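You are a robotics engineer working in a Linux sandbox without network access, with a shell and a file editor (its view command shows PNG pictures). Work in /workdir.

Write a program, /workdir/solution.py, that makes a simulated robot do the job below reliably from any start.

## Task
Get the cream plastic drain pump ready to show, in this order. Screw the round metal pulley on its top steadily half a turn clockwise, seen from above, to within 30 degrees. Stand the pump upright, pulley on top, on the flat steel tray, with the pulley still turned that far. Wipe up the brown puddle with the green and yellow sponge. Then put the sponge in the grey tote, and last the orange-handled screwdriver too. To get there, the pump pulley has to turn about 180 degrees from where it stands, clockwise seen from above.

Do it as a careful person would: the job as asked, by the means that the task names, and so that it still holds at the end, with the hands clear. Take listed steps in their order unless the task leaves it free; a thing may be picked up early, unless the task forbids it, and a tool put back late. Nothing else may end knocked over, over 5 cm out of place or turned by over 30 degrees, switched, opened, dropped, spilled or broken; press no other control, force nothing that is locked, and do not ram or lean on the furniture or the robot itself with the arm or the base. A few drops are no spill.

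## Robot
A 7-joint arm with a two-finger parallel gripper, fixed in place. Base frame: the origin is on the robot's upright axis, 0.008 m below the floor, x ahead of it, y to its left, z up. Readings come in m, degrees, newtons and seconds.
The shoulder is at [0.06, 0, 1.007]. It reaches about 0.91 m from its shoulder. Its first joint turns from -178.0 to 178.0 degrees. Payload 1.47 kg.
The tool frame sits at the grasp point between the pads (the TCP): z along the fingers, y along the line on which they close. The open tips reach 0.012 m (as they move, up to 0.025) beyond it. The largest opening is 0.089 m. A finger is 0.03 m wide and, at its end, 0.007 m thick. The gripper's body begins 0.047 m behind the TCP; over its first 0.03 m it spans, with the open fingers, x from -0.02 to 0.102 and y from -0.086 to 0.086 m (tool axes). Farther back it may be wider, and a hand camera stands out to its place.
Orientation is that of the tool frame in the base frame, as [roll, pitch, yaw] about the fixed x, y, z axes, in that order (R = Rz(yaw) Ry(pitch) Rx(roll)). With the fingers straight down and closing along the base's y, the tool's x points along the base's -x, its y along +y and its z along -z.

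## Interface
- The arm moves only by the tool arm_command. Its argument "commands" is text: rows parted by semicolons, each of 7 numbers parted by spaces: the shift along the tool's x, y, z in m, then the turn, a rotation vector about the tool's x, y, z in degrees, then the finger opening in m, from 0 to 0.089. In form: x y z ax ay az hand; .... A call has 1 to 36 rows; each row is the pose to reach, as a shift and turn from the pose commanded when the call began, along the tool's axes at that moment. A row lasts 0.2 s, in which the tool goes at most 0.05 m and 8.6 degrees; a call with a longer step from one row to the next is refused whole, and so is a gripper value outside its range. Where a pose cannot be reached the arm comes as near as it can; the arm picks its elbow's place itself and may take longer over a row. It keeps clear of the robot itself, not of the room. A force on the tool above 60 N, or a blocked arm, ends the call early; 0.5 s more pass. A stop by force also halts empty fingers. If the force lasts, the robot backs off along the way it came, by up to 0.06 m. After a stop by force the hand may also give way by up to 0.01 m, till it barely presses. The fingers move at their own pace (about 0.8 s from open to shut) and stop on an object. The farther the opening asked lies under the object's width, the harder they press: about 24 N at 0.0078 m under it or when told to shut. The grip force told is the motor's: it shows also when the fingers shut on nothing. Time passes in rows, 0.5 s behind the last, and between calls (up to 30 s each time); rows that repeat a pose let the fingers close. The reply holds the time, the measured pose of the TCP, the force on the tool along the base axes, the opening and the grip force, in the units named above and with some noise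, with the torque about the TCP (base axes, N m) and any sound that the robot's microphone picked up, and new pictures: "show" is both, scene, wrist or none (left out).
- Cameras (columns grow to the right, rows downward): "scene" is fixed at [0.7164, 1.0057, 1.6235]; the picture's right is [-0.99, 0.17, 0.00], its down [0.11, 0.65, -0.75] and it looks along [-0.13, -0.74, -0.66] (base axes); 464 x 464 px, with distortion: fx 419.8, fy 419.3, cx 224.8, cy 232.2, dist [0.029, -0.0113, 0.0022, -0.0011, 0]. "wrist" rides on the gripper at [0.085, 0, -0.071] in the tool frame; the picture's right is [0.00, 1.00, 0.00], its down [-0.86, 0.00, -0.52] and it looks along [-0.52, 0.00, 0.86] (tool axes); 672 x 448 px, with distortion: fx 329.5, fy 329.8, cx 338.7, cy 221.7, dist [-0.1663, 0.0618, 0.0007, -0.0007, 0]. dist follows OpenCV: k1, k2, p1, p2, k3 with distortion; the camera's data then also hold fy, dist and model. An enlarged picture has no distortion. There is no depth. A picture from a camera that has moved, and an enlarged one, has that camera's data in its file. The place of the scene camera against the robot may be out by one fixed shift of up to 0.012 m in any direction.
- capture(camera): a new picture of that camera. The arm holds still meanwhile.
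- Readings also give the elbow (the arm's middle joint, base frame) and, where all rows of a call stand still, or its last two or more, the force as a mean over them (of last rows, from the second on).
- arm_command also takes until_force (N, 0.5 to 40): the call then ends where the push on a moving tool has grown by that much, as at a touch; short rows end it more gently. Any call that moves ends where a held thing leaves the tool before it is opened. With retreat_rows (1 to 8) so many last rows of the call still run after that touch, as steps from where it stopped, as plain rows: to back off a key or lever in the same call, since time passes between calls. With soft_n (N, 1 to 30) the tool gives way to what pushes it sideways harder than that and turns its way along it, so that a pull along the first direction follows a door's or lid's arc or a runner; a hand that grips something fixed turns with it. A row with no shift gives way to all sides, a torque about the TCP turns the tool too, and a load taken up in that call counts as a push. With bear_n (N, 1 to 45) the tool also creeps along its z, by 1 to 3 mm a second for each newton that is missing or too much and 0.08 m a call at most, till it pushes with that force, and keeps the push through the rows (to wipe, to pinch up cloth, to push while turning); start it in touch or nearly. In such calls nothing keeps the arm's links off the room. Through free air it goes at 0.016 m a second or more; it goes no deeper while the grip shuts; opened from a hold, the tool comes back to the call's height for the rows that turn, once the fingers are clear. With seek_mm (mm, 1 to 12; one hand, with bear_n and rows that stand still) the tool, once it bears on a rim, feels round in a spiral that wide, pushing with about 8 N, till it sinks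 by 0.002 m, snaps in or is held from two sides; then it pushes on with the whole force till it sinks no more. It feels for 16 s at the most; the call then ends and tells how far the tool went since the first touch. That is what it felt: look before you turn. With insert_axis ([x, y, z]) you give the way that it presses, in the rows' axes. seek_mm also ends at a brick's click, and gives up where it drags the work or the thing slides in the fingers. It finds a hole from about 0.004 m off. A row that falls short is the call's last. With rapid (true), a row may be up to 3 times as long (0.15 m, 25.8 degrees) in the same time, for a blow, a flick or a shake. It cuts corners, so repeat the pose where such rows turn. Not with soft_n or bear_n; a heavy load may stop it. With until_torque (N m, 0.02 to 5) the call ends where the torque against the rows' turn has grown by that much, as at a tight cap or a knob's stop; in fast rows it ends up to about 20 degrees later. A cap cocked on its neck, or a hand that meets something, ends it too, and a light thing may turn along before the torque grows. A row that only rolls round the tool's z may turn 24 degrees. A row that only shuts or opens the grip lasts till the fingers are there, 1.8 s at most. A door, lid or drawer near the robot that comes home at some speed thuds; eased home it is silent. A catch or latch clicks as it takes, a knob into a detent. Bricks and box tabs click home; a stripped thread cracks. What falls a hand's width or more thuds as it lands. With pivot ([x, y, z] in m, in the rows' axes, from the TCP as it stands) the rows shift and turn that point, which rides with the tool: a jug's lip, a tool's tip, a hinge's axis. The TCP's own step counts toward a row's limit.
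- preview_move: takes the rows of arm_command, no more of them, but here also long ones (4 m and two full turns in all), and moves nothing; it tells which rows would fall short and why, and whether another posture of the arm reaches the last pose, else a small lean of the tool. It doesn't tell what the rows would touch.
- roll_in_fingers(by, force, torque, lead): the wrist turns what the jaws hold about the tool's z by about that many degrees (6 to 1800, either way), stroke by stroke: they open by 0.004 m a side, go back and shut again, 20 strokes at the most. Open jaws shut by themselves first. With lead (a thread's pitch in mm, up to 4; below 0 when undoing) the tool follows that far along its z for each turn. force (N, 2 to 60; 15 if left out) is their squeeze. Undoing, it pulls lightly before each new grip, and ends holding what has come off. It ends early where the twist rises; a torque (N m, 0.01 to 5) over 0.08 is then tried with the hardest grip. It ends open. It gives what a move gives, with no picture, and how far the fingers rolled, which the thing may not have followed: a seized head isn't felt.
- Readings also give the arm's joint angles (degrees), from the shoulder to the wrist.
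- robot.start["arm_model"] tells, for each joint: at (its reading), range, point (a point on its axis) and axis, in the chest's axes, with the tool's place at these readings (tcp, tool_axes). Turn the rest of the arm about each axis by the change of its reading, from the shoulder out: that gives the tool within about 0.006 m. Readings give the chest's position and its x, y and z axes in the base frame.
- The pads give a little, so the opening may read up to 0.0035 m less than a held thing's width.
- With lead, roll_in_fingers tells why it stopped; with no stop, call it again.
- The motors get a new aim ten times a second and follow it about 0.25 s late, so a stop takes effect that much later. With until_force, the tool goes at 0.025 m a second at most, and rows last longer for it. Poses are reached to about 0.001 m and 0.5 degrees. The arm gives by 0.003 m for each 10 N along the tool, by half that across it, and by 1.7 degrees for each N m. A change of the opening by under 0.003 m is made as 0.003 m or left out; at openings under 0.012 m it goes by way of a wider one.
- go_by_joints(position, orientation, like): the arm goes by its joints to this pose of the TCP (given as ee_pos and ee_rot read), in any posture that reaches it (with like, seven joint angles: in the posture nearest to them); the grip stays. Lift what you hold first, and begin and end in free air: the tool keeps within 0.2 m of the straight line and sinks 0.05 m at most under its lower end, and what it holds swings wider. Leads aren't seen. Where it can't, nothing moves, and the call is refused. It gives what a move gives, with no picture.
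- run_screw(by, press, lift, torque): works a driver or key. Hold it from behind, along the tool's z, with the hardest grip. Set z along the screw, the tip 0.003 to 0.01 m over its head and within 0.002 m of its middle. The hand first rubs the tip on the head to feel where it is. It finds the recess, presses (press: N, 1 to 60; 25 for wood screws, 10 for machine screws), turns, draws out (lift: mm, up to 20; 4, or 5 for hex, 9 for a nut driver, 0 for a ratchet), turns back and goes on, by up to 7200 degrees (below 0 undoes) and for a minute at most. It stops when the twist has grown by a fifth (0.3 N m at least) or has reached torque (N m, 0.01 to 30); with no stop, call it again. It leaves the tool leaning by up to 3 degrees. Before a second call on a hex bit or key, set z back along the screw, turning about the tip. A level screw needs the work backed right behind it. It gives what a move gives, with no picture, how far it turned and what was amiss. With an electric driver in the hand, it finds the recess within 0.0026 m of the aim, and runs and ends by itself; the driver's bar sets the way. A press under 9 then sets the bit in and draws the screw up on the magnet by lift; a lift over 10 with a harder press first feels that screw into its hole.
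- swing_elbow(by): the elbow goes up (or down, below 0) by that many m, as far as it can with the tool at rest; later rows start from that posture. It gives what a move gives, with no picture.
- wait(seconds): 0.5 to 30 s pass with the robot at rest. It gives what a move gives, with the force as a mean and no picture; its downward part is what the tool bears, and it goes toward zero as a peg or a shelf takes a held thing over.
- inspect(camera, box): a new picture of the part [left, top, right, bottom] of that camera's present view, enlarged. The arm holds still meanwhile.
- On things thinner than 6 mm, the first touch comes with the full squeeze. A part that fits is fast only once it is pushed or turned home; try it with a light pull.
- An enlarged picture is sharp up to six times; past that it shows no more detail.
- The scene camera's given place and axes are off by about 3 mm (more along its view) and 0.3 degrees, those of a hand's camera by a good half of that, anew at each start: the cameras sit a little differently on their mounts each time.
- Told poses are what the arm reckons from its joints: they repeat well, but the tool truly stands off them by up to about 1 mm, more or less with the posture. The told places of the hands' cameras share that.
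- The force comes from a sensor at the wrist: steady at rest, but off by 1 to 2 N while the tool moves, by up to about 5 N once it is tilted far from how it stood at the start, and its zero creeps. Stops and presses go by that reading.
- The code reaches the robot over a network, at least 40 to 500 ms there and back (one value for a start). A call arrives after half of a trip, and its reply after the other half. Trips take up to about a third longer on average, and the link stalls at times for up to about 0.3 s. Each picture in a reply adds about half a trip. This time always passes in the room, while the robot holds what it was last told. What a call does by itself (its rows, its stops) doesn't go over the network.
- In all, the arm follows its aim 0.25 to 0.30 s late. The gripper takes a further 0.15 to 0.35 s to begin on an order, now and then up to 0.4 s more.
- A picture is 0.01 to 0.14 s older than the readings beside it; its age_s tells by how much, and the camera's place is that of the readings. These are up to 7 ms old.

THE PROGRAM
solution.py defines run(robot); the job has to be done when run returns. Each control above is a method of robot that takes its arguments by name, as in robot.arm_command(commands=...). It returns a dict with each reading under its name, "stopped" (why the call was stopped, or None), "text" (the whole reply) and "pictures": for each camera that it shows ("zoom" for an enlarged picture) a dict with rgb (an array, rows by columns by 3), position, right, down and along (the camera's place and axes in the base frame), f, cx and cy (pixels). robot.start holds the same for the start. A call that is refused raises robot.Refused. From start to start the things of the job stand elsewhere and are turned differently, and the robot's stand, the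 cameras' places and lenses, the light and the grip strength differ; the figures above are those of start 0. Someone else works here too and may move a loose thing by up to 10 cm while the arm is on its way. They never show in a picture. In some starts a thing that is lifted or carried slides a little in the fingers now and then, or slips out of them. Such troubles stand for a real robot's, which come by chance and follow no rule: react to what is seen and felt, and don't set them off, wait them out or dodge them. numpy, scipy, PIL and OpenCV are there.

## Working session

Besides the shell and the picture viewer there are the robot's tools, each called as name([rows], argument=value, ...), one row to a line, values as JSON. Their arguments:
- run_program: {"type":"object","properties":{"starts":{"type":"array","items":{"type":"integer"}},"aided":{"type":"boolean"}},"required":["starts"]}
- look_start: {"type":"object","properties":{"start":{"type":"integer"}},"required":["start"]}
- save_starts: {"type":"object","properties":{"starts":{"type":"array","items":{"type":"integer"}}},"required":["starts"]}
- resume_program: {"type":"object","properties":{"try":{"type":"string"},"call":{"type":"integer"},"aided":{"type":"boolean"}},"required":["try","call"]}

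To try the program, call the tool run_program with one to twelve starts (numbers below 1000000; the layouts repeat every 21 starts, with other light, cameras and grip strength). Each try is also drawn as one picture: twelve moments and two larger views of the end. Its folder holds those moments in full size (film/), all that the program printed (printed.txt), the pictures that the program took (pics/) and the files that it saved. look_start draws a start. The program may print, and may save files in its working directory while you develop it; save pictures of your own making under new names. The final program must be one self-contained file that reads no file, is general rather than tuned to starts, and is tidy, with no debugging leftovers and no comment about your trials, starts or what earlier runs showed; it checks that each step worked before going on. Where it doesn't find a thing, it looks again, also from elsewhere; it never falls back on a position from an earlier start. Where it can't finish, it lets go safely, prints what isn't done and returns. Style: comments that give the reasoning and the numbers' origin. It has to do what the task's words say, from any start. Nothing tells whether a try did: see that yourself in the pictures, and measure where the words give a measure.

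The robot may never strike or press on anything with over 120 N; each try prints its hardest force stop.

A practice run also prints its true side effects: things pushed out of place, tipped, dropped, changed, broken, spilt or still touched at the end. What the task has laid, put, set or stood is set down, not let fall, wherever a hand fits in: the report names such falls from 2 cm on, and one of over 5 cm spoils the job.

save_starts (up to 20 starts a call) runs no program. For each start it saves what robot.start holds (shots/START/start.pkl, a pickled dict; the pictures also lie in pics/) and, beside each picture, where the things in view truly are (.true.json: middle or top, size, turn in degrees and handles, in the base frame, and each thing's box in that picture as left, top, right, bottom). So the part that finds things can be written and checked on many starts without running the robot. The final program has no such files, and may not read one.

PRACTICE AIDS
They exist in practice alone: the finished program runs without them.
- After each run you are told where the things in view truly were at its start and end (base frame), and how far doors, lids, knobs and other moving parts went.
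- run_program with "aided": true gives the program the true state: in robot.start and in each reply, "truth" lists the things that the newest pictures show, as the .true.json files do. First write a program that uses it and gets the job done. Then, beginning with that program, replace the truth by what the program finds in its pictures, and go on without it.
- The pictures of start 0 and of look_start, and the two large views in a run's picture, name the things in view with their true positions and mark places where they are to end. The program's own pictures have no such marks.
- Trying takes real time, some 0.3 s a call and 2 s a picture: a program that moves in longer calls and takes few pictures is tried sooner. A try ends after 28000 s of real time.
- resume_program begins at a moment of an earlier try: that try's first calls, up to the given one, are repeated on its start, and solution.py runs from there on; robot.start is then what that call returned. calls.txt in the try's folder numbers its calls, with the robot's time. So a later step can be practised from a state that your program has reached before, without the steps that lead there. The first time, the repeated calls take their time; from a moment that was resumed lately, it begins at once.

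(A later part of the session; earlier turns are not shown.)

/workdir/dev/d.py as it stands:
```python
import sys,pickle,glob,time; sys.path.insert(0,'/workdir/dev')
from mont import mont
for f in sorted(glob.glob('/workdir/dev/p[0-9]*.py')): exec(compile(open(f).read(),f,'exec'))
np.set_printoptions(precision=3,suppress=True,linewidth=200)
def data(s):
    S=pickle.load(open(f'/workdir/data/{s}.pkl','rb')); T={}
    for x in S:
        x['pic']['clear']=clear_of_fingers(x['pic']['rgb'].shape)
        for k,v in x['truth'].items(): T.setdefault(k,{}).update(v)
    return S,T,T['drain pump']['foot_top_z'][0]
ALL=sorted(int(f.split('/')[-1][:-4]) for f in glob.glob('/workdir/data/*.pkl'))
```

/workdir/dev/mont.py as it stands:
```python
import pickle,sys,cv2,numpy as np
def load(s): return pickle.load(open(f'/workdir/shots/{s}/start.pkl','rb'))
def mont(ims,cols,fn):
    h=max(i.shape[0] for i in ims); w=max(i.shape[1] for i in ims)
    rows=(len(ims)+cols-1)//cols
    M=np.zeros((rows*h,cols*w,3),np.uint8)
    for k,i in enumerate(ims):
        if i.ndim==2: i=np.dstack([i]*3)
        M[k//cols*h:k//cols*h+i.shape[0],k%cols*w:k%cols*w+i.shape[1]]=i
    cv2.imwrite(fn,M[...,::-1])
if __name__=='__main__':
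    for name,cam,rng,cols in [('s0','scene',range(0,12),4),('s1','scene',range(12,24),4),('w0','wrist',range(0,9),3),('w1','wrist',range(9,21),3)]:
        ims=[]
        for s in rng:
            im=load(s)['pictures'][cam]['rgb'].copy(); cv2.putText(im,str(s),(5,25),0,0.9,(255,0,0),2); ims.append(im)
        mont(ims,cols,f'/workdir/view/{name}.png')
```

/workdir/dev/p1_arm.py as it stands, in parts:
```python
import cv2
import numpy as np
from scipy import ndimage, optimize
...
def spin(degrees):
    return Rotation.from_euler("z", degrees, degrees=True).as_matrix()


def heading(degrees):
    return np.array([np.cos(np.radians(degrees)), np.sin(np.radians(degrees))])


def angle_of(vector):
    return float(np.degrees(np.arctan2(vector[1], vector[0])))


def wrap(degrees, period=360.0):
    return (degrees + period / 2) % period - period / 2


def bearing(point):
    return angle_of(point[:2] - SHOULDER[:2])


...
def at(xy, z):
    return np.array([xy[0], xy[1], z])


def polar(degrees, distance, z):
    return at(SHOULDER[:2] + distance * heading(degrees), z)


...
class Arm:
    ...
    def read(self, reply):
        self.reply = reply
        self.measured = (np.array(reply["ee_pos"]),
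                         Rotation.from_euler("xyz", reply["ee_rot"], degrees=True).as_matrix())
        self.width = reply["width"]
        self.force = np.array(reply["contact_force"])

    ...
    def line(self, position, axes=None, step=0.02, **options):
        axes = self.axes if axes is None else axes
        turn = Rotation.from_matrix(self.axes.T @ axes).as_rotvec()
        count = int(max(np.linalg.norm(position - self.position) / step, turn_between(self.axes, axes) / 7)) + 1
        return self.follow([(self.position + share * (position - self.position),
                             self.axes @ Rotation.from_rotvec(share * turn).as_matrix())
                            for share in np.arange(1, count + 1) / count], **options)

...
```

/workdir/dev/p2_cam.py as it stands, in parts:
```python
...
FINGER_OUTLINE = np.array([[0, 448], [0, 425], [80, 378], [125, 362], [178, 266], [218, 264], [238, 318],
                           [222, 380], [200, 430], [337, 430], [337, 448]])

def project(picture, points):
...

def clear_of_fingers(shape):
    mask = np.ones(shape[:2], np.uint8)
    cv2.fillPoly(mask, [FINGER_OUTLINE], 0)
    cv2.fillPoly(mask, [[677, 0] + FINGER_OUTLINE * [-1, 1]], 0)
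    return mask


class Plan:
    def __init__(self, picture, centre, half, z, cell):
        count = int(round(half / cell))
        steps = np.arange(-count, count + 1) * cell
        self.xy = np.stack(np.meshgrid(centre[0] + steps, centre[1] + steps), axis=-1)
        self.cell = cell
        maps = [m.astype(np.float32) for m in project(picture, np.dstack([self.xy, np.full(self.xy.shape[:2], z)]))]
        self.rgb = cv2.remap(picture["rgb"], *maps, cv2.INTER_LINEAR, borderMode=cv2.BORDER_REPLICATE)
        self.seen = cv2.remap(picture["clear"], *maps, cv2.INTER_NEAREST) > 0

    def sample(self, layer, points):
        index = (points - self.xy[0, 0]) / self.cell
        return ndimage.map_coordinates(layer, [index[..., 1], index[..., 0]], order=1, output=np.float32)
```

View /workdir/view/a.png

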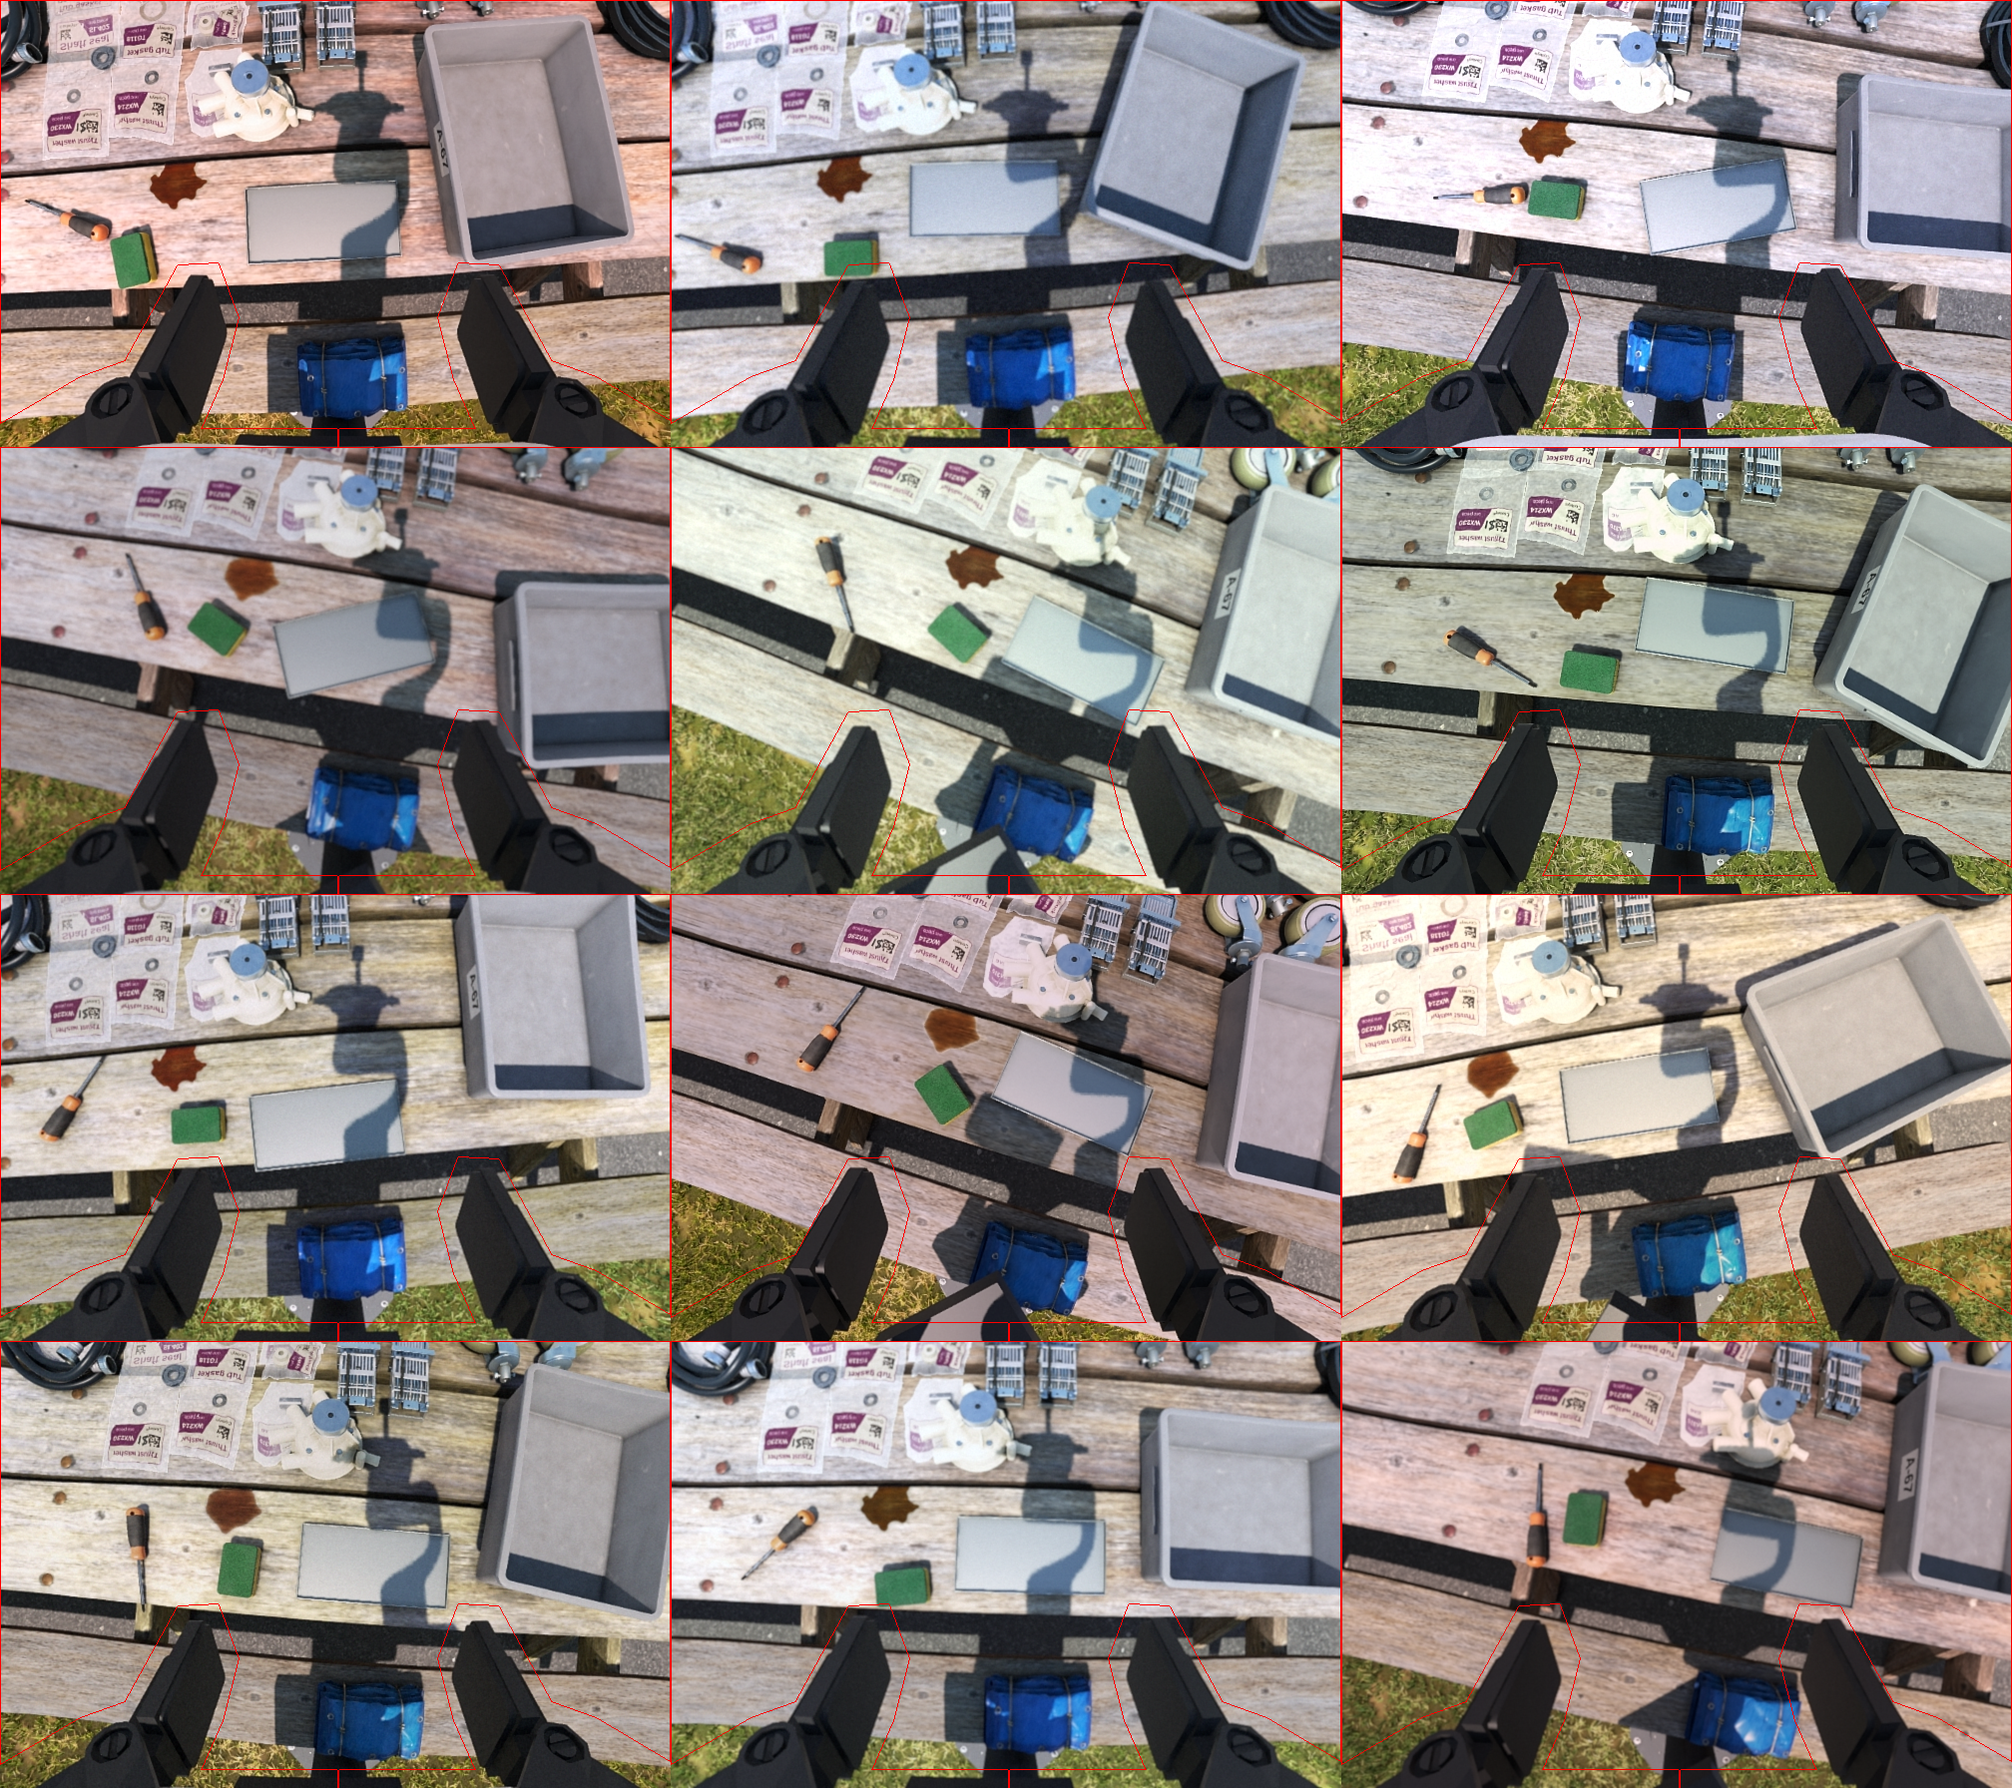

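```bash
cd /workdir; python3 - <<'E'
exec(open('dev/d.py').read())
ims=[]
for s in ALL[:10]:
    S,T,tab=data(s); P={x['tag']:x['pic'] for x in S}
    c=np.array(T['pump pulley']['centre'])
    ims.append(Plan(P['pulley'],c,.1,tab+.137,.001).rgb)
    ims.append(Plan(P['driver'],T['cross screwdriver']['centre'],.125,tab+.015,.00125).rgb)
    ims.append(Plan(P['puddle'],c+spin(T['drain pump']['yaw'])@[.17,.15,0],.125,tab,.00125).rgb)
    ims.append(Plan(P['tray'],T['steel tray inside']['top'],.17,tab+.011,.0017).rgb)
    ims.append(Plan(P['tote'],T['sale box']['top'],.27,tab+.12,.0027).rgb)
ims=[ims[i*5+j] for j in range(5) for i in range(10)]
mont(ims,10,'view/a.png')
# mean pictures in the things' own frames
out=[]
for tag,n,z,half in (('driver','cross screwdriver',.015,.125),('pulley','pump pulley',.137,.05),('pulley','pump pulley',.08,.125),('pulley','pump pulley',.05,.125)):
    A=[]
    for s in ALL:
        S,T,tab=data(s); P={x['tag']:x['pic'] for x in S}
        im=Plan(P[tag],T[n]['centre'],half,tab+z,half/250).rgb
        yaw=T[n].get('yaw',T['drain pump']['yaw'])
        A.append(cv2.warpAffine(im,cv2.getRotationMatrix2D((250,250),yaw,1),(501,501)))
    im=np.mean(A,0).astype('u1')
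    for k in range(-12,13):
        x=250+int(round(k*.01/half*250)); cv2.line(im,(x,0),(x,10 if k%5 else 25),(255,0,0)); cv2.line(im,(0,x),(10 if k%5 else 25,x),(255,0,0))
    out.append(im)
mont(out,4,'view/b.png')
E
```

```text
(no output)
```

View /workdir/view/a.png

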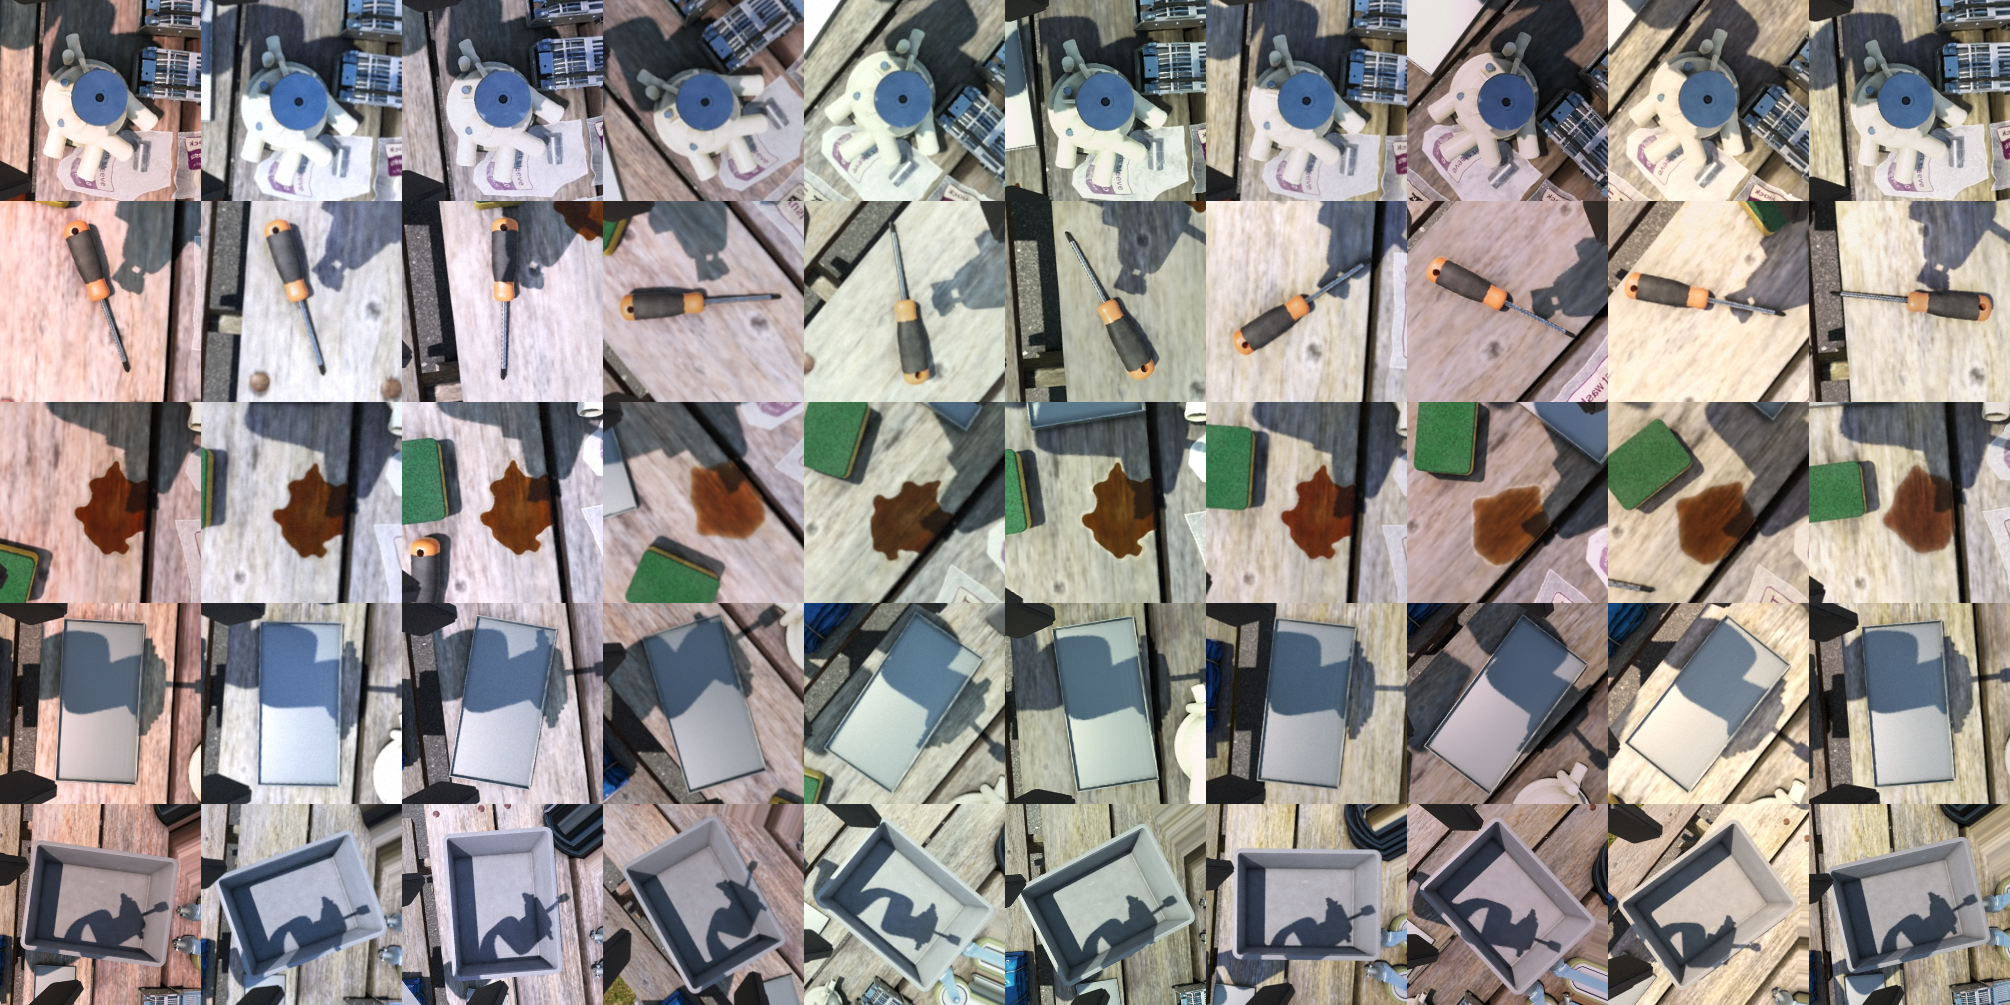

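View /workdir/view/b.png

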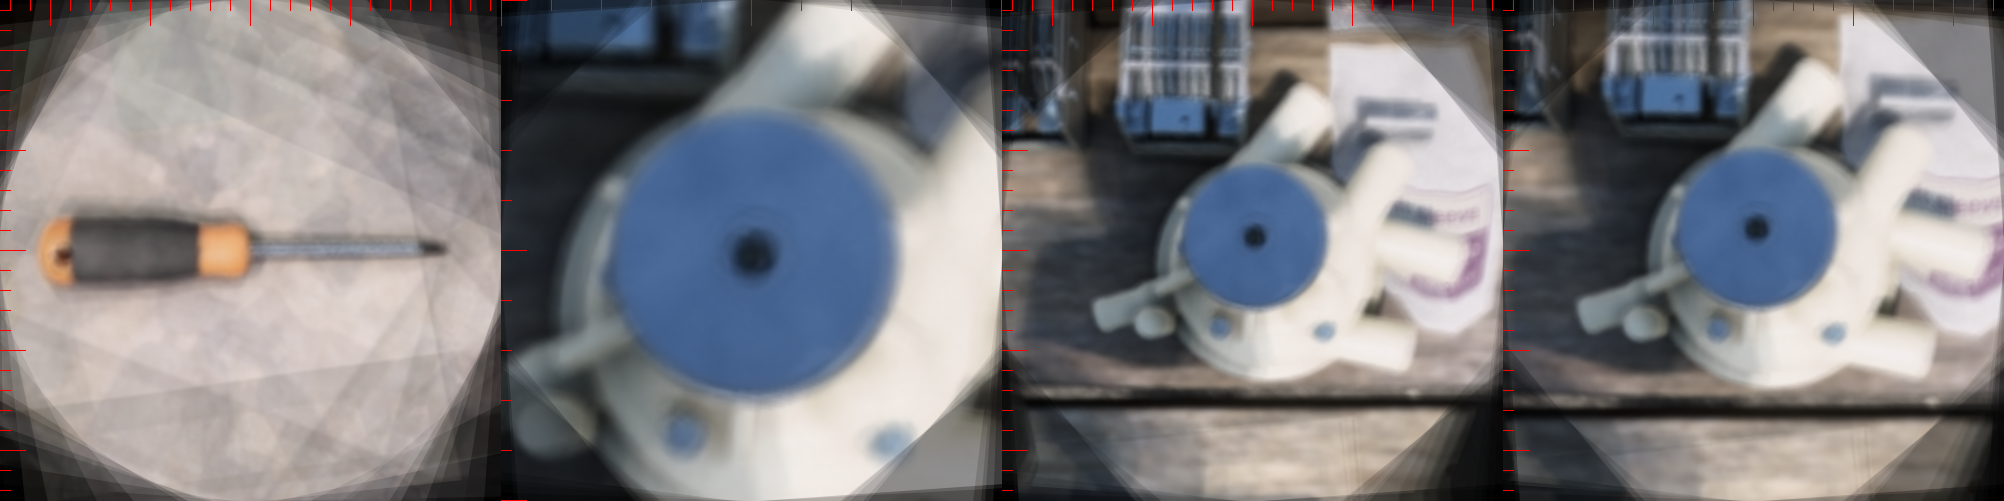

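```bash
cd /workdir; python3 - <<'E'
s=open('dev/p2_cam.py').read()
s=s.replace('''def clear_of_fingers(shape):
    mask = np.ones(shape[:2], np.uint8)
    cv2.fillPoly(mask, [FINGER_OUTLINE], 0)
    cv2.fillPoly(mask, [[677, 0] + FINGER_OUTLINE * [-1, 1]], 0)
    return mask
''','''def prepared(picture, from_wrist=True):
    rgb = picture["rgb"].astype(np.float32)
    clear = np.ones(rgb.shape[:2], np.uint8)
    if from_wrist:
        cv2.fillPoly(clear, [FINGER_OUTLINE], 0)
        cv2.fillPoly(clear, [[677, 0] + FINGER_OUTLINE * [-1, 1]], 0)
    low, high = rgb.min(axis=2), rgb.max(axis=2)
    pale = (low > 0.6 * high) & (low > np.median(low)) & (high < 250)
    if pale.sum() > 1000:
        cast = np.median(rgb[pale] / rgb[pale].mean(axis=1, keepdims=True), axis=0)
        rgb /= cast
    return dict(picture, rgb=rgb * (200 / max(np.percentile(rgb.mean(axis=2), 85), 1)), clear=clear)
''').replace('[337, 430], [337, 448]','[339, 430], [339, 448]')
open('dev/p2_cam.py','w').write(s)
s=open('dev/d.py').read()
s=s.replace("x['pic']['clear']=clear_of_fingers(x['pic']['rgb'].shape)","x['pic']=prepared(x['pic'])")
s+='u8=lambda x:np.clip(x,0,255).astype("u1")\n'
open('dev/d.py','w').write(s)
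E
cat > /tmp/t.py <<'E'
exec(open('dev/d.py').read())
for s in ALL:
    S,T,tab=data(s); P={x['tag']:x['pic'] for x in S}
    def col(tag,pts):
        x,y=project(P[tag],np.array(pts)); im=cv2.GaussianBlur(P[tag]['rgb'].astype('f4'),(0,0),1.5); h=cv2.cvtColor(im,cv2.COLOR_RGB2HSV)
        v=h[int(y),int(x)]; return '%3d/%.2f/%3d'%tuple(v)
    sd=T['cross screwdriver']; d=at(heading(sd['yaw']),0); c=np.array(sd['centre']); pu=np.array(T['pump pulley']['pivot']); Rz=spin(T['drain pump']['yaw'])
    print(s,'collar',col('driver',c-d*.013),'grip',col('driver',c-d*.05),'wood',col('driver',c+spin(90)@d*.03),'green',col('sponge',T['sponge']['centre']),'pul',col('pulley',pu+[.015,0,.137]),'pud',col('puddle',pu+Rz@[.17,.14,0]),col('puddle',pu+Rz@[.15,.10,0]),'shade',col('puddle',pu+Rz@[.07,.14,0]),'tote',col('tote',np.array(T['sale box']['top'])+[0.03,-.05,0]))
E
python3 /tmp/t.py
```

```text
0 collar  43/0.13/205 grip  76/0.02/ 95 wood  15/0.03/199 green 139/0.57/121 pul 214/0.58/154 pud  22/0.76/ 78  17/0.59/ 42 shade 154/0.07/ 68 tote 212/0.12/182
1 collar  34/0.31/207 grip 220/0.09/ 84 wood  61/0.02/187 green 149/0.61/ 72 pul 214/0.61/151 pud  24/0.74/ 67  13/0.49/ 35 shade 206/0.09/ 76 tote 218/0.11/208
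2 collar  38/0.23/213 grip 227/0.05/114 wood 127/0.01/218 green 148/0.51/103 pul 215/0.53/153 pud  25/0.76/ 80  17/0.53/ 45 shade 193/0.10/ 79 tote 213/0.09/194
3 collar  36/0.37/207 grip  69/0.03/ 81 wood 256/0.02/189 green 150/0.64/ 55 pul 214/0.56/159 pud  20/0.70/ 94  32/0.30/ 66 shade 167/0.06/ 83 tote 210/0.12/209
4 collar  36/0.35/199 grip 205/0.06/ 90 wood 222/0.02/195 green 151/0.51/ 71 pul 216/0.56/140 pud  24/0.60/ 68  21/0.43/ 43 shade 194/0.08/ 73 tote 211/0.07/206
5 collar  30/0.45/243 grip 217/0.08/ 88 wood 229/0.13/121 green 142/0.51/142 pul 216/0.55/155 pud  27/0.72/ 80  26/0.52/ 47 shade 207/0.12/ 47 tote 214/0.09/210
6 collar  31/0.46/204 grip 211/0.03/ 73 wood  46/0.00/199 green 143/0.53/117 pul 214/0.58/155 pud  18/0.73/ 89  15/0.53/ 49 shade 193/0.11/ 80 tote 223/0.11/198
7 collar  34/0.38/238 grip 182/0.01/ 86 wood  38/0.03/183 green 138/0.54/114 pul 216/0.59/131 pud  25/0.69/ 90  51/0.13/ 66 shade 176/0.08/ 54 tote 214/0.08/211
8 collar  32/0.33/195 grip 271/0.02/ 77 wood 198/0.04/203 green 134/0.43/115 pul 214/0.55/135 pud  21/0.71/ 72  26/0.42/ 47 shade 234/0.05/ 73 tote 220/0.06/195
9 collar  29/0.42/183 grip 237/0.03/ 75 wood  34/0.04/196 green 137/0.48/109 pul 215/0.55/138 pud  15/0.60/ 72  26/0.26/ 47 shade 188/0.06/ 82 tote 222/0.10/195
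10 collar  37/0.42/185 grip 211/0.09/ 69 wood   7/0.02/181 green 149/0.52/111 pul 217/0.55/149 pud  34/0.69/ 64  31/0.48/ 37 shade 188/0.07/ 81 tote 213/0.12/203
11 collar  31/0.44/221 grip 212/0.04/ 76 wood 219/0.02/205 green 145/0.51/ 91 pul 213/0.55/152 pud  27/0.72/ 73  22/0.54/ 42 shade 179/0.06/ 69 tote 210/0.10/184
```

```bash
cd /workdir; python3 - <<'E'
s=open('dev/p2_cam.py').read()
s=s[:s.index('class Plan:')]+'''def grid(centre, half, cell):
    steps = np.arange(-round(half / cell), round(half / cell) + 1) * cell
    return np.stack(np.meshgrid(centre[0] + steps, centre[1] + steps), axis=-1)


def from_above(picture, xy, z):
    maps = [m.astype(np.float32) for m in project(picture, np.dstack([xy, np.full(xy.shape[:2], z)]))]
    pixels = (xy[0, 1, 0] - xy[0, 0, 0]) * picture["f"] / (picture["position"][2] - z)
    smooth = cv2.GaussianBlur(picture["rgb"], (0, 0), max(0.6, 0.35 * pixels))
    rgb = cv2.remap(smooth, *maps, cv2.INTER_LINEAR, borderMode=cv2.BORDER_REPLICATE)
    return rgb, cv2.remap(picture["clear"], *maps, cv2.INTER_NEAREST) > 0


def ramp(value, zero, one):
    return np.clip((value - zero) / (one - zero), 0, 1)


def blurred(layer, cells):
    return cv2.GaussianBlur(layer, (0, 0), cells)


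def layers_of(rgb, cell):
    hue, saturation, value = cv2.split(cv2.cvtColor(rgb, cv2.COLOR_RGB2HSV))
    log = np.log(rgb + 20)
    slope = (cv2.Sobel(log, -1, 1, 0) + 1j * cv2.Sobel(log, -1, 0, 1)) / 4
    doubled = (slope ** 2).mean(axis=2)
    edge = doubled / (np.abs(doubled) + 0.1 ** 2)
    coloured = ramp(saturation, 0.2, 0.36) * ramp(value * saturation, 8, 16)
    grey = log.mean(axis=2)

    def hues(low, high):
        return coloured * ramp(np.abs(wrap(hue - (low + high) / 2)), (high - low) / 2 + 3, (high - low) / 2 - 3)

    warm, yellow, green = hues(0, 43), hues(43, 70), hues(105, 175)
    return dict(edge=edge, plain=1 - np.abs(edge), coloured=coloured, green=green, sponge=green + yellow,
                warm=warm, brown=warm * ramp(value, 190, 150), not_warm=1 - warm, blue=hues(195, 235),
                black=ramp(value, 170, 120) * (1 - warm),
                spot=ramp(blurred(grey, 0.007 / cell) - grey, 0.0, 0.2))


class Map:
    def __init__(self, pictures, centre, half, z, cell):
        self.xy, self.cell = grid(centre, half, cell), cell
        self.views = np.zeros(self.xy.shape[:2], np.float32)
        total = {}
        for picture in pictures:
            rgb, seen = from_above(picture, self.xy, z)
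            self.views += seen
            for name, layer in layers_of(rgb, cell).items():
                total[name] = total.get(name, 0) + layer * seen
        self.layers = {name: layer / np.maximum(self.views, 1) for name, layer in total.items()}

    def layer(self, name, normal=0.0):
        if name == "edge":
            return (self.layers[name] * np.exp(-2j * np.radians(normal))).real.astype(np.float32)
        return self.layers[name]

    def sample(self, name, points, normal=0.0):
        index = (points - self.xy[0, 0]) / self.cell
        values = ndimage.map_coordinates(self.layers[name], [index[..., 1], index[..., 0]], order=1)
        return (values * np.exp(-2j * np.radians(normal))).real if name == "edge" else values

    def mean_over(self, name, points, normal=0.0):
        index = np.round(points / self.cell).astype(int)
        reach = np.abs(index).max()
        kernel = np.zeros((2 * reach + 1,) * 2, np.float32)
        np.add.at(kernel, (index[:, 1] + reach, index[:, 0] + reach), 1 / len(points))
        return cv2.filter2D(self.layer(name, normal), -1, kernel, borderType=cv2.BORDER_CONSTANT)

    def best(self, score, centre, within):
        score = np.where(np.linalg.norm(self.xy - centre, axis=2) <= within, score, -1)
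        index = np.unravel_index(score.argmax(), score.shape)
        return float(score[index]), self.xy[index]
'''
open('dev/p2_cam.py','w').write(s)
s=open('dev/p1_arm.py').read()
s=s.replace('import cv2\n','from dataclasses import dataclass\n\nimport cv2\n',1)
s=s.replace('''def angle_of(vector):''','''def turned(points, degrees):
    return np.asarray(points) @ spin(degrees)[:2, :2].T


def angle_of(vector):''')
open('dev/p1_arm.py','w').write(s)
E
cat > dev/p3_find.py <<'E'


# ---------------------------------------------------------------- the things
PULLEY_RADIUS, PULLEY_TOP = 0.029, 0.137
TRAY_HALF, TRAY_RIM, TRAY_FLOOR = np.array([0.14, 0.07]), 0.011, 0.002
TOTE_HALF, TOTE_RIM, TOTE_FLOOR = np.array([0.2, 0.15]), 0.12, 0.004
TOTE_INSIDE = np.array([0.18, 0.13])
SPONGE_HALF, SPONGE_HEIGHT = np.array([0.047, 0.032]), 0.031
HANDLE_RADIUS = 0.016


@dataclass
class Found:
    xy: np.ndarray
    yaw: float
    score: float
    points: np.ndarray = None
    half: np.ndarray = None


def patch(x0, x1, y0, y1, step=0.002):
    xs, ys = (np.linspace(a, b, int(abs(b - a) / step) + 1) for a, b in ((x0, x1), (y0, y1)))
    return np.stack(np.meshgrid(xs, ys), axis=-1).reshape(-1, 2)


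def ring(inner, outer):
    points = patch(-outer, outer, -outer, outer, outer / 12.5)
    distance = np.linalg.norm(points, axis=1)
    return points[(distance >= inner) & (distance <= outer)]


def box_pattern(half, corner):
    x, y = half
    return ([("edge", patch(side * x, side * x, corner - y, y - corner), 0) for side in (-1, 1)]
            + [("edge", patch(corner - x, x - corner, side * y, side * y), 90) for side in (-1, 1)]
            + [("plain", patch(0.02 - x, x - 0.02, 0.02 - y, y - 0.02, 0.01), 0)])


TRAY_PATTERN = box_pattern(TRAY_HALF - 0.001, 0.005)
TOTE_PATTERN = box_pattern(TOTE_HALF, 0.02)
PULLEY_PATTERN = ([("edge", PULLEY_RADIUS * heading(a + np.arange(-20, 21, 5)).T, a) for a in range(0, 360, 45)]
                  + [("blue", ring(0.009, 0.024), 0), ("spot", ring(0, 0.003), 0)])
DRIVER_PATTERN = [("warm", patch(-0.051, -0.041, -0.011, 0.011), 0),
                  ("black", patch(-0.036, 0.021, -0.012, 0.012), 0),
                  ("warm", patch(0.026, 0.048, -0.011, 0.011), 0),
                  ("not_warm", np.vstack([patch(-0.056, 0.052, y, y) for y in (-0.021, 0.021)]
                                         + [patch(x, x, -0.02, 0.02) for x in (-0.06, 0.055)]), 0),
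                  ("edge", patch(-0.04, 0.015, -0.016, -0.016), 90),
                  ("edge", patch(-0.04, 0.015, 0.016, 0.016), 90),
                  ("edge", patch(0.056, 0.13, -0.0035, 0.0035, 0.006), 90)]


def match(pictures, pattern, yaws, z, near, within, least):
    size = max(np.linalg.norm(points, axis=1).max() for _, points, _ in pattern)
    coarse = Map(pictures, near, within + size, z, 0.004)
    candidates = []
    for yaw in yaws:
        parts = np.array([coarse.mean_over(name, turned(points, yaw), normal + yaw)
                          for name, points, normal in pattern])
        candidates.append((*coarse.best(parts.mean(axis=0) + parts.min(axis=0), near, within), yaw))
    _, xy, yaw = max(candidates, key=lambda candidate: candidate[0])

    def parts_at(chart, pose):
        turn = pose[2] if len(yaws) > 1 else 0.0
        return np.array([chart.sample(name, turned(points, turn) + pose[:2] / 1000, normal + turn).mean()
                         for name, points, normal in pattern])

    pose = np.array([*1000 * xy, yaw])
    for chart in (coarse, Map(pictures, xy, size + 0.02, z, 0.002)):
        simplex = pose + np.vstack([np.zeros(3), np.diag([2.0, 2.0, 1.0])])
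        pose = optimize.minimize(lambda p: -parts_at(chart, p).mean(), pose, method="Nelder-Mead",
                                 options=dict(initial_simplex=simplex, xatol=0.05, fatol=1e-4)).x
    parts = parts_at(coarse, pose)
    score = float(parts.mean() + parts.min()) / 2
    return Found(pose[:2] / 1000, float(pose[2]), score) if score >= least * LEAST else None


def blob(pictures, name, z, near, within, least):
    coarse = Map(pictures, near, within + 0.09, z, 0.004)
    contrast = coarse.mean_over(name, ring(0, 0.028)) - coarse.mean_over("coloured", ring(0.065, 0.09))
    score, xy = coarse.best(contrast, near, within)
    if score < least * LEAST:
        return None
    fine = Map(pictures, xy, 0.12, z, 0.001)
    mask = ndimage.binary_opening(fine.layer(name) > 0.5, iterations=2)
    green = ndimage.binary_opening(fine.layer("green") > 0.5, iterations=2) & mask
    labels, count = ndimage.label(green if green.sum() > 0.5 * mask.sum() else mask)
    if not count:
        return None
    core = np.linalg.norm(fine.xy - xy, axis=2) < 0.03
    points = fine.xy[labels == 1 + np.bincount(labels[core], minlength=count + 1)[1:].argmax()]
    centre, size, yaw = cv2.minAreaRect((1000 * points).astype(np.float32))
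    return Found(np.array(centre) / 1000, yaw + 90 * (size[1] > size[0]), score, points,
                 np.array([max(size), min(size)]) / 2000)


LEAST = 1


def find_pulley(pictures, table, near, within):
    return match(pictures, PULLEY_PATTERN, [0], table + PULLEY_TOP, near, within, 0.5)


def find_tray(pictures, table, near, within):
    return match(pictures, TRAY_PATTERN, range(0, 180, 3), table + TRAY_RIM - 0.002, near, within, 0.4)


def find_tote(pictures, table, near, within):
    return match(pictures, TOTE_PATTERN, range(0, 180, 2), table + TOTE_RIM, near, within, 0.3)


def find_driver(pictures, table, near, within):
    return match(pictures, DRIVER_PATTERN, range(0, 360, 5), table + HANDLE_RADIUS, near, within, 0.5)


def find_sponge(pictures, table, near, within):
    return blob(pictures, "sponge", table + SPONGE_HEIGHT - 0.002, near, within, 0.45)


def find_puddle(pictures, table, near, within):
    return blob(pictures, "brown", table, near, within, 0.45)


FINDERS = dict(pulley=find_pulley, tray=find_tray, tote=find_tote, screwdriver=find_driver,
               sponge=find_sponge, puddle=find_puddle)


def table_height(pictures):
    def agreement(z, cell):
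        total = 0.0
        for pair in zip(pictures, pictures[1:]):
            middle = (pair[0]["position"] + pair[1]["position"]) / 2
            xy = grid(polar(bearing(middle), 0.75, z), 0.25, cell)
            product = 1.0
            for picture in pair:
                rgb, seen = from_above(picture, xy, z)
                grey = np.log(rgb.mean(axis=2) + 20)
                detail = blurred(grey, 0.8) - blurred(grey, 3)
                product = product * seen * detail / np.sqrt(blurred(detail ** 2, 4) + 1e-4)
            total += product.mean()
        return total

    rough = max(np.arange(0.66, 0.86, 0.008), key=lambda z: agreement(z, 0.005))
    return max(rough + np.arange(-0.007, 0.0075, 0.001), key=lambda z: agreement(z, 0.003))
E
cat > dev/ev.py <<'E'
exec(open('dev/d.py').read())
LEAST=-1
def true(T,n):
    if n=='puddle': return (np.array(T['pump pulley']['pivot'])+spin(T['drain pump']['yaw'])@[.17,.13,0])[:2],None,1
    t=T[dict(pulley='pump pulley',tray='steel tray inside',tote='sale box',screwdriver='cross screwdriver',sponge='sponge')[n]]
    c=np.array(t.get('top',t.get('centre')))[:2]
    if n=='sponge': k=np.array(t['corners']); return c,angle_of(k[2]-k[1]) if np.linalg.norm((k[2]-k[1])[:2])>.075 else angle_of(k[1]-k[0]),180
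    if n=='screwdriver': return c-.05*heading(t['yaw']),t['yaw'],360
    return c,(t['yaw']+90*(n=='tray') if 'yaw' in t else None),180
def rep(f,T,n):
    if f is None: return 'NONE'
    c,y,per=true(T,n); e=turned(f.xy-c,-(y if n in('screwdriver','tray') else bearing(c)))*1000
    return '%s %.2f(%d,%d%s)'%(n[:3],f.score,round(e[0]),round(e[1]),'' if y is None else ';%d'%round(wrap(f.yaw-y,per)))
if __name__=='__main__':
  for s in ([int(a) for a in sys.argv[1:]] or ALL):
    S,T,tab=data(s); P={x['tag']:x['pic'] for x in S}; P['screwdriver']=P['driver']
    fan=[x['pic'] for x in S if x['tag']=='fan']; t0=time.time()
    z=table_height(fan); t1=time.time()
    print(s,'dz %.0f'%(1000*(z-tab)),*[rep(f(fan,z,np.array([.45,0]),1.0),T,n) for n,f in FINDERS.items()],'%.0f+%.0fs'%(t1-t0,time.time()-t1))
    print('        ',*[rep(f([P[n]],tab,true(T,n)[0]+.02,.14),T,n) for n,f in FINDERS.items()],flush=True)
E
python3 dev/ev.py
```

```text
0 dz 1 pul 0.45(-5,-4) tra 0.69(3,-1;0) tot 0.51(-5,-3;0) scr 0.68(-2,-1;2) spo 0.92(-1,-3;-1) pud 0.99(1,6) 1+18s
         pul 0.53(-2,-2) tra 0.71(3,-1;0) tot 0.44(-14,-11;0) scr 0.65(-2,-2;-1) spo 0.96(0,-3;0) pud 0.98(1,8)
1 dz 4 pul 0.45(-5,1) tra 0.55(2,3;0) tot 0.53(-6,0;0) scr 0.67(0,2;1) spo 0.92(-3,1;0) pud 1.00(0,11) 1+18s
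         pul 0.56(-2,2) tra 0.60(2,2;0) tot 0.41(-3,1;0) scr 0.62(-1,-4;0) spo 0.90(-2,1;-1) pud 0.98(0,12)
2 dz -2 pul 0.41(0,-2) tra 0.52(-2,-2;0) tot 0.42(2,6;-4) scr 0.64(1,-2;1) spo 0.92(2,-1;0) pud 0.99(6,8) 1+18s
         pul 0.62(0,-1) tra 0.51(-2,-6;0) tot 0.34(-11,2;88) scr 0.71(0,0;-1) spo 0.93(2,-2;-1) pud 0.99(5,9)
3 dz 5 pul 0.41(-3,1) tra 0.55(0,0;0) tot 0.44(-3,2;0) scr 0.68(1,-2;0) spo 0.91(0,-1;0) pud 0.99(12,14) 1+18s
         pul 0.55(0,3) tra 0.48(1,-1;0) tot 0.46(0,1;1) scr 0.72(1,1;0) spo 0.93(1,0;0) pud 0.99(11,16)
4 dz 3 pul 0.34(-4,2) tra 0.62(1,1;0) tot 0.44(-3,1;0) scr 0.54(1,1;1) spo 0.96(0,1;1) pud 0.97(4,14) 1+18s
         pul 0.58(-2,1) tra 0.55(1,0;0) tot 0.48(0,1;0) scr 0.75(1,2;1) spo 0.97(0,0;0) pud 0.99(3,13)
5 dz 5 pul 0.44(-3,0) tra 0.56(-1,1;0) tot 0.69(-2,1;0) scr 0.62(1,0;0) spo 0.97(0,1;0) pud 1.00(4,13) 1+18s
         pul 0.53(0,1) tra 0.66(-3,1;0) tot 0.63(0,1;0) scr 0.68(-2,-1;2) spo 0.91(0,1;-1) pud 0.99(3,13)
6 dz -1 pul 0.51(-1,0) tra 0.67(0,1;0) tot 0.29(13,6;0) scr 0.64(3,1;-3) spo 0.93(3,0;0) pud 0.98(7,9) 1+18s
         pul 0.57(0,1) tra 0.66(0,-2;-1) tot 0.40(1,0;0) scr 0.56(-1,1;-1) spo 0.87(2,0;0) pud 0.96(4,12)
7 dz 0 pul 0.36(-1,4) tra 0.64(6,-3;0) tot 0.48(-1,3;1) scr 0.66(0,9;-4) spo 0.91(5,5;0) pud 0.97(17,18) 1+17s
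         pul 0.55(1,3) tra 0.58(4,-1;0) tot 0.68(2,4;0) scr 0.64(-3,4;-1) spo 0.92(2,3;0) pud 0.98(10,17)
8 dz 6 pul 0.40(-5,1) tra 0.63(-2,-1;0) tot 0.40(-5,2;0) scr 0.71(1,-2;-3) spo 0.83(-1,0;0) pud 0.93(10,15) 1+18s
         pul 0.55(-1,0) tra 0.69(-4,0;0) tot 0.36(6,10;0) scr 0.54(-2,-1;-1) spo 0.90(-1,-1;-1) pud 0.99(8,14)
9 dz 0 pul 0.45(-6,-1) tra 0.66(0,-2;0) tot 0.53(-7,0;0) scr 0.70(2,1;2) spo 0.95(-1,0;0) pud 0.94(5,13) 1+18s
         pul 0.48(-3,1) tra 0.71(-1,-2;0) tot 0.29(-17,-6;0) scr 0.77(2,2;0) spo 0.91(-1,0;0) pud 0.96(3,14)
10 dz 5 pul 0.42(-7,0) tra 0.64(-2,-2;0) tot 0.43(-7,-1;0) scr 0.70(2,3;2) spo 0.95(0,0;0) pud 0.99(0,13) 1+18s
         pul 0.56(-2,2) tra 0.64(-4,0;0) tot 0.29(9,7;0) scr 0.77(0,0;-2) spo 0.91(0,1;0) pud 0.98(0,13)
11 dz 6 pul 0.42(-4,3) tra 0.66(-3,0;0) tot 0.36(-3,3;0) scr 0.62(0,2;-2) spo 0.95(0,1;0) pud 0.98(3,11) 1+18s
         pul 0.49(-1,1) tra 0.64(-4,1;0) tot 0.50(0,2;0) scr 0.79(0,-2;0) spo 0.96(0,0;1) pud 0.98(2,12)
```

```bash
cd /workdir; cat > /tmp/t.py <<'E'
__name__='x'
exec(open('dev/ev.py').read())
for n,z,half,offs in (('tote',.12,TOTE_HALF,np.arange(-.022,.007,.002)),('tote',.004,TOTE_HALF,np.arange(-.034,-.005,.002)),('tray',.011,TRAY_HALF,np.arange(-.007,.007,.001))):
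    A=[]
    for s in ALL:
        S,T,tab=data(s); P={x['tag']:x['pic'] for x in S}; c,y,_=true(T,n)
        m=Map([P[n]],c,.28,tab+z,.002 if n=='tote' else .001)
        A.append([[m.sample(k,turned(p,y)+c,a+y).mean() for k,p,a in box_pattern(half+o,.02)[:4]] for o in offs])
    A=np.array(A); print(n,z,offs*1000); print(A.mean((0,2))); print(np.percentile(A,10,axis=(0,2)))
for n,tag,pat,z in (('pulley','pulley',PULLEY_PATTERN,PULLEY_TOP),('screwdriver','driver',DRIVER_PATTERN,.016)):
  for cell in (.004,.002):
    A=[]
    for s in ALL:
        S,T,tab=data(s); P={x['tag']:x['pic'] for x in S}; c,y,_=true(T,n)
        f=FINDERS[n]([P[tag]],tab,c,.05); m=Map([P[tag]],c,.2,tab+z,cell)
        A.append([m.sample(k,turned(p,f.yaw*(y is not None))+f.xy,a+f.yaw*(y is not None)).mean() for k,p,a in pat])
    print(n,cell,np.mean(A,0),np.min(A,0))
E
python3 /tmp/t.py
```

```text
tote 0.12 [-22. -20. -18. -16. -14. -12. -10.  -8.  -6.  -4.  -2.   0.   2.   4.   6.]
[0.13  0.168 0.258 0.394 0.554 0.595 0.448 0.227 0.116 0.188 0.328 0.4   0.313 0.155 0.032]
[ 0.008  0.026  0.03   0.056  0.101  0.141  0.038  0.018  0.015  0.039  0.116  0.139 -0.058 -0.157 -0.189]
tote 0.004 [-34. -32. -30. -28. -26. -24. -22. -20. -18. -16. -14. -12. -10.  -8.  -6.]
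[0.048 0.076 0.103 0.133 0.177 0.23  0.283 0.339 0.399 0.415 0.453 0.524 0.483 0.401 0.312]
[-0.034 -0.029 -0.017 -0.002  0.025  0.055  0.09   0.136  0.186  0.208  0.192  0.252  0.191  0.064  0.043]
tray 0.011 [-7. -6. -5. -4. -3. -2. -1.  0.  1.  2.  3.  4.  5.  6.]
[0.413 0.523 0.607 0.631 0.637 0.641 0.639 0.569 0.467 0.327 0.21  0.13  0.103 0.082]
[ 0.117  0.193  0.311  0.413  0.407  0.409  0.298  0.148 -0.006 -0.058 -0.074 -0.105 -0.127 -0.131]
pulley 0.004 [0.557 0.665 0.846 0.82  0.651 0.55  0.646 0.747 1.    0.927] [0.285 0.334 0.71  0.257 0.29  0.308 0.463 0.515 0.999 0.898]
pulley 0.002 [0.658 0.718 0.83  0.822 0.758 0.614 0.625 0.677 1.    0.992] [0.353 0.458 0.753 0.564 0.562 0.335 0.499 0.553 1.    0.98 ]
screwdriver 0.004 [0.84  0.993 0.831 0.996 0.771 0.757 0.657] [0.614 0.986 0.602 0.964 0.485 0.449 0.282]
screwdriver 0.002 [0.859 0.998 0.862 0.997 0.74  0.731 0.75 ] [0.643 0.994 0.611 0.96  0.147 0.374 0.613]
```

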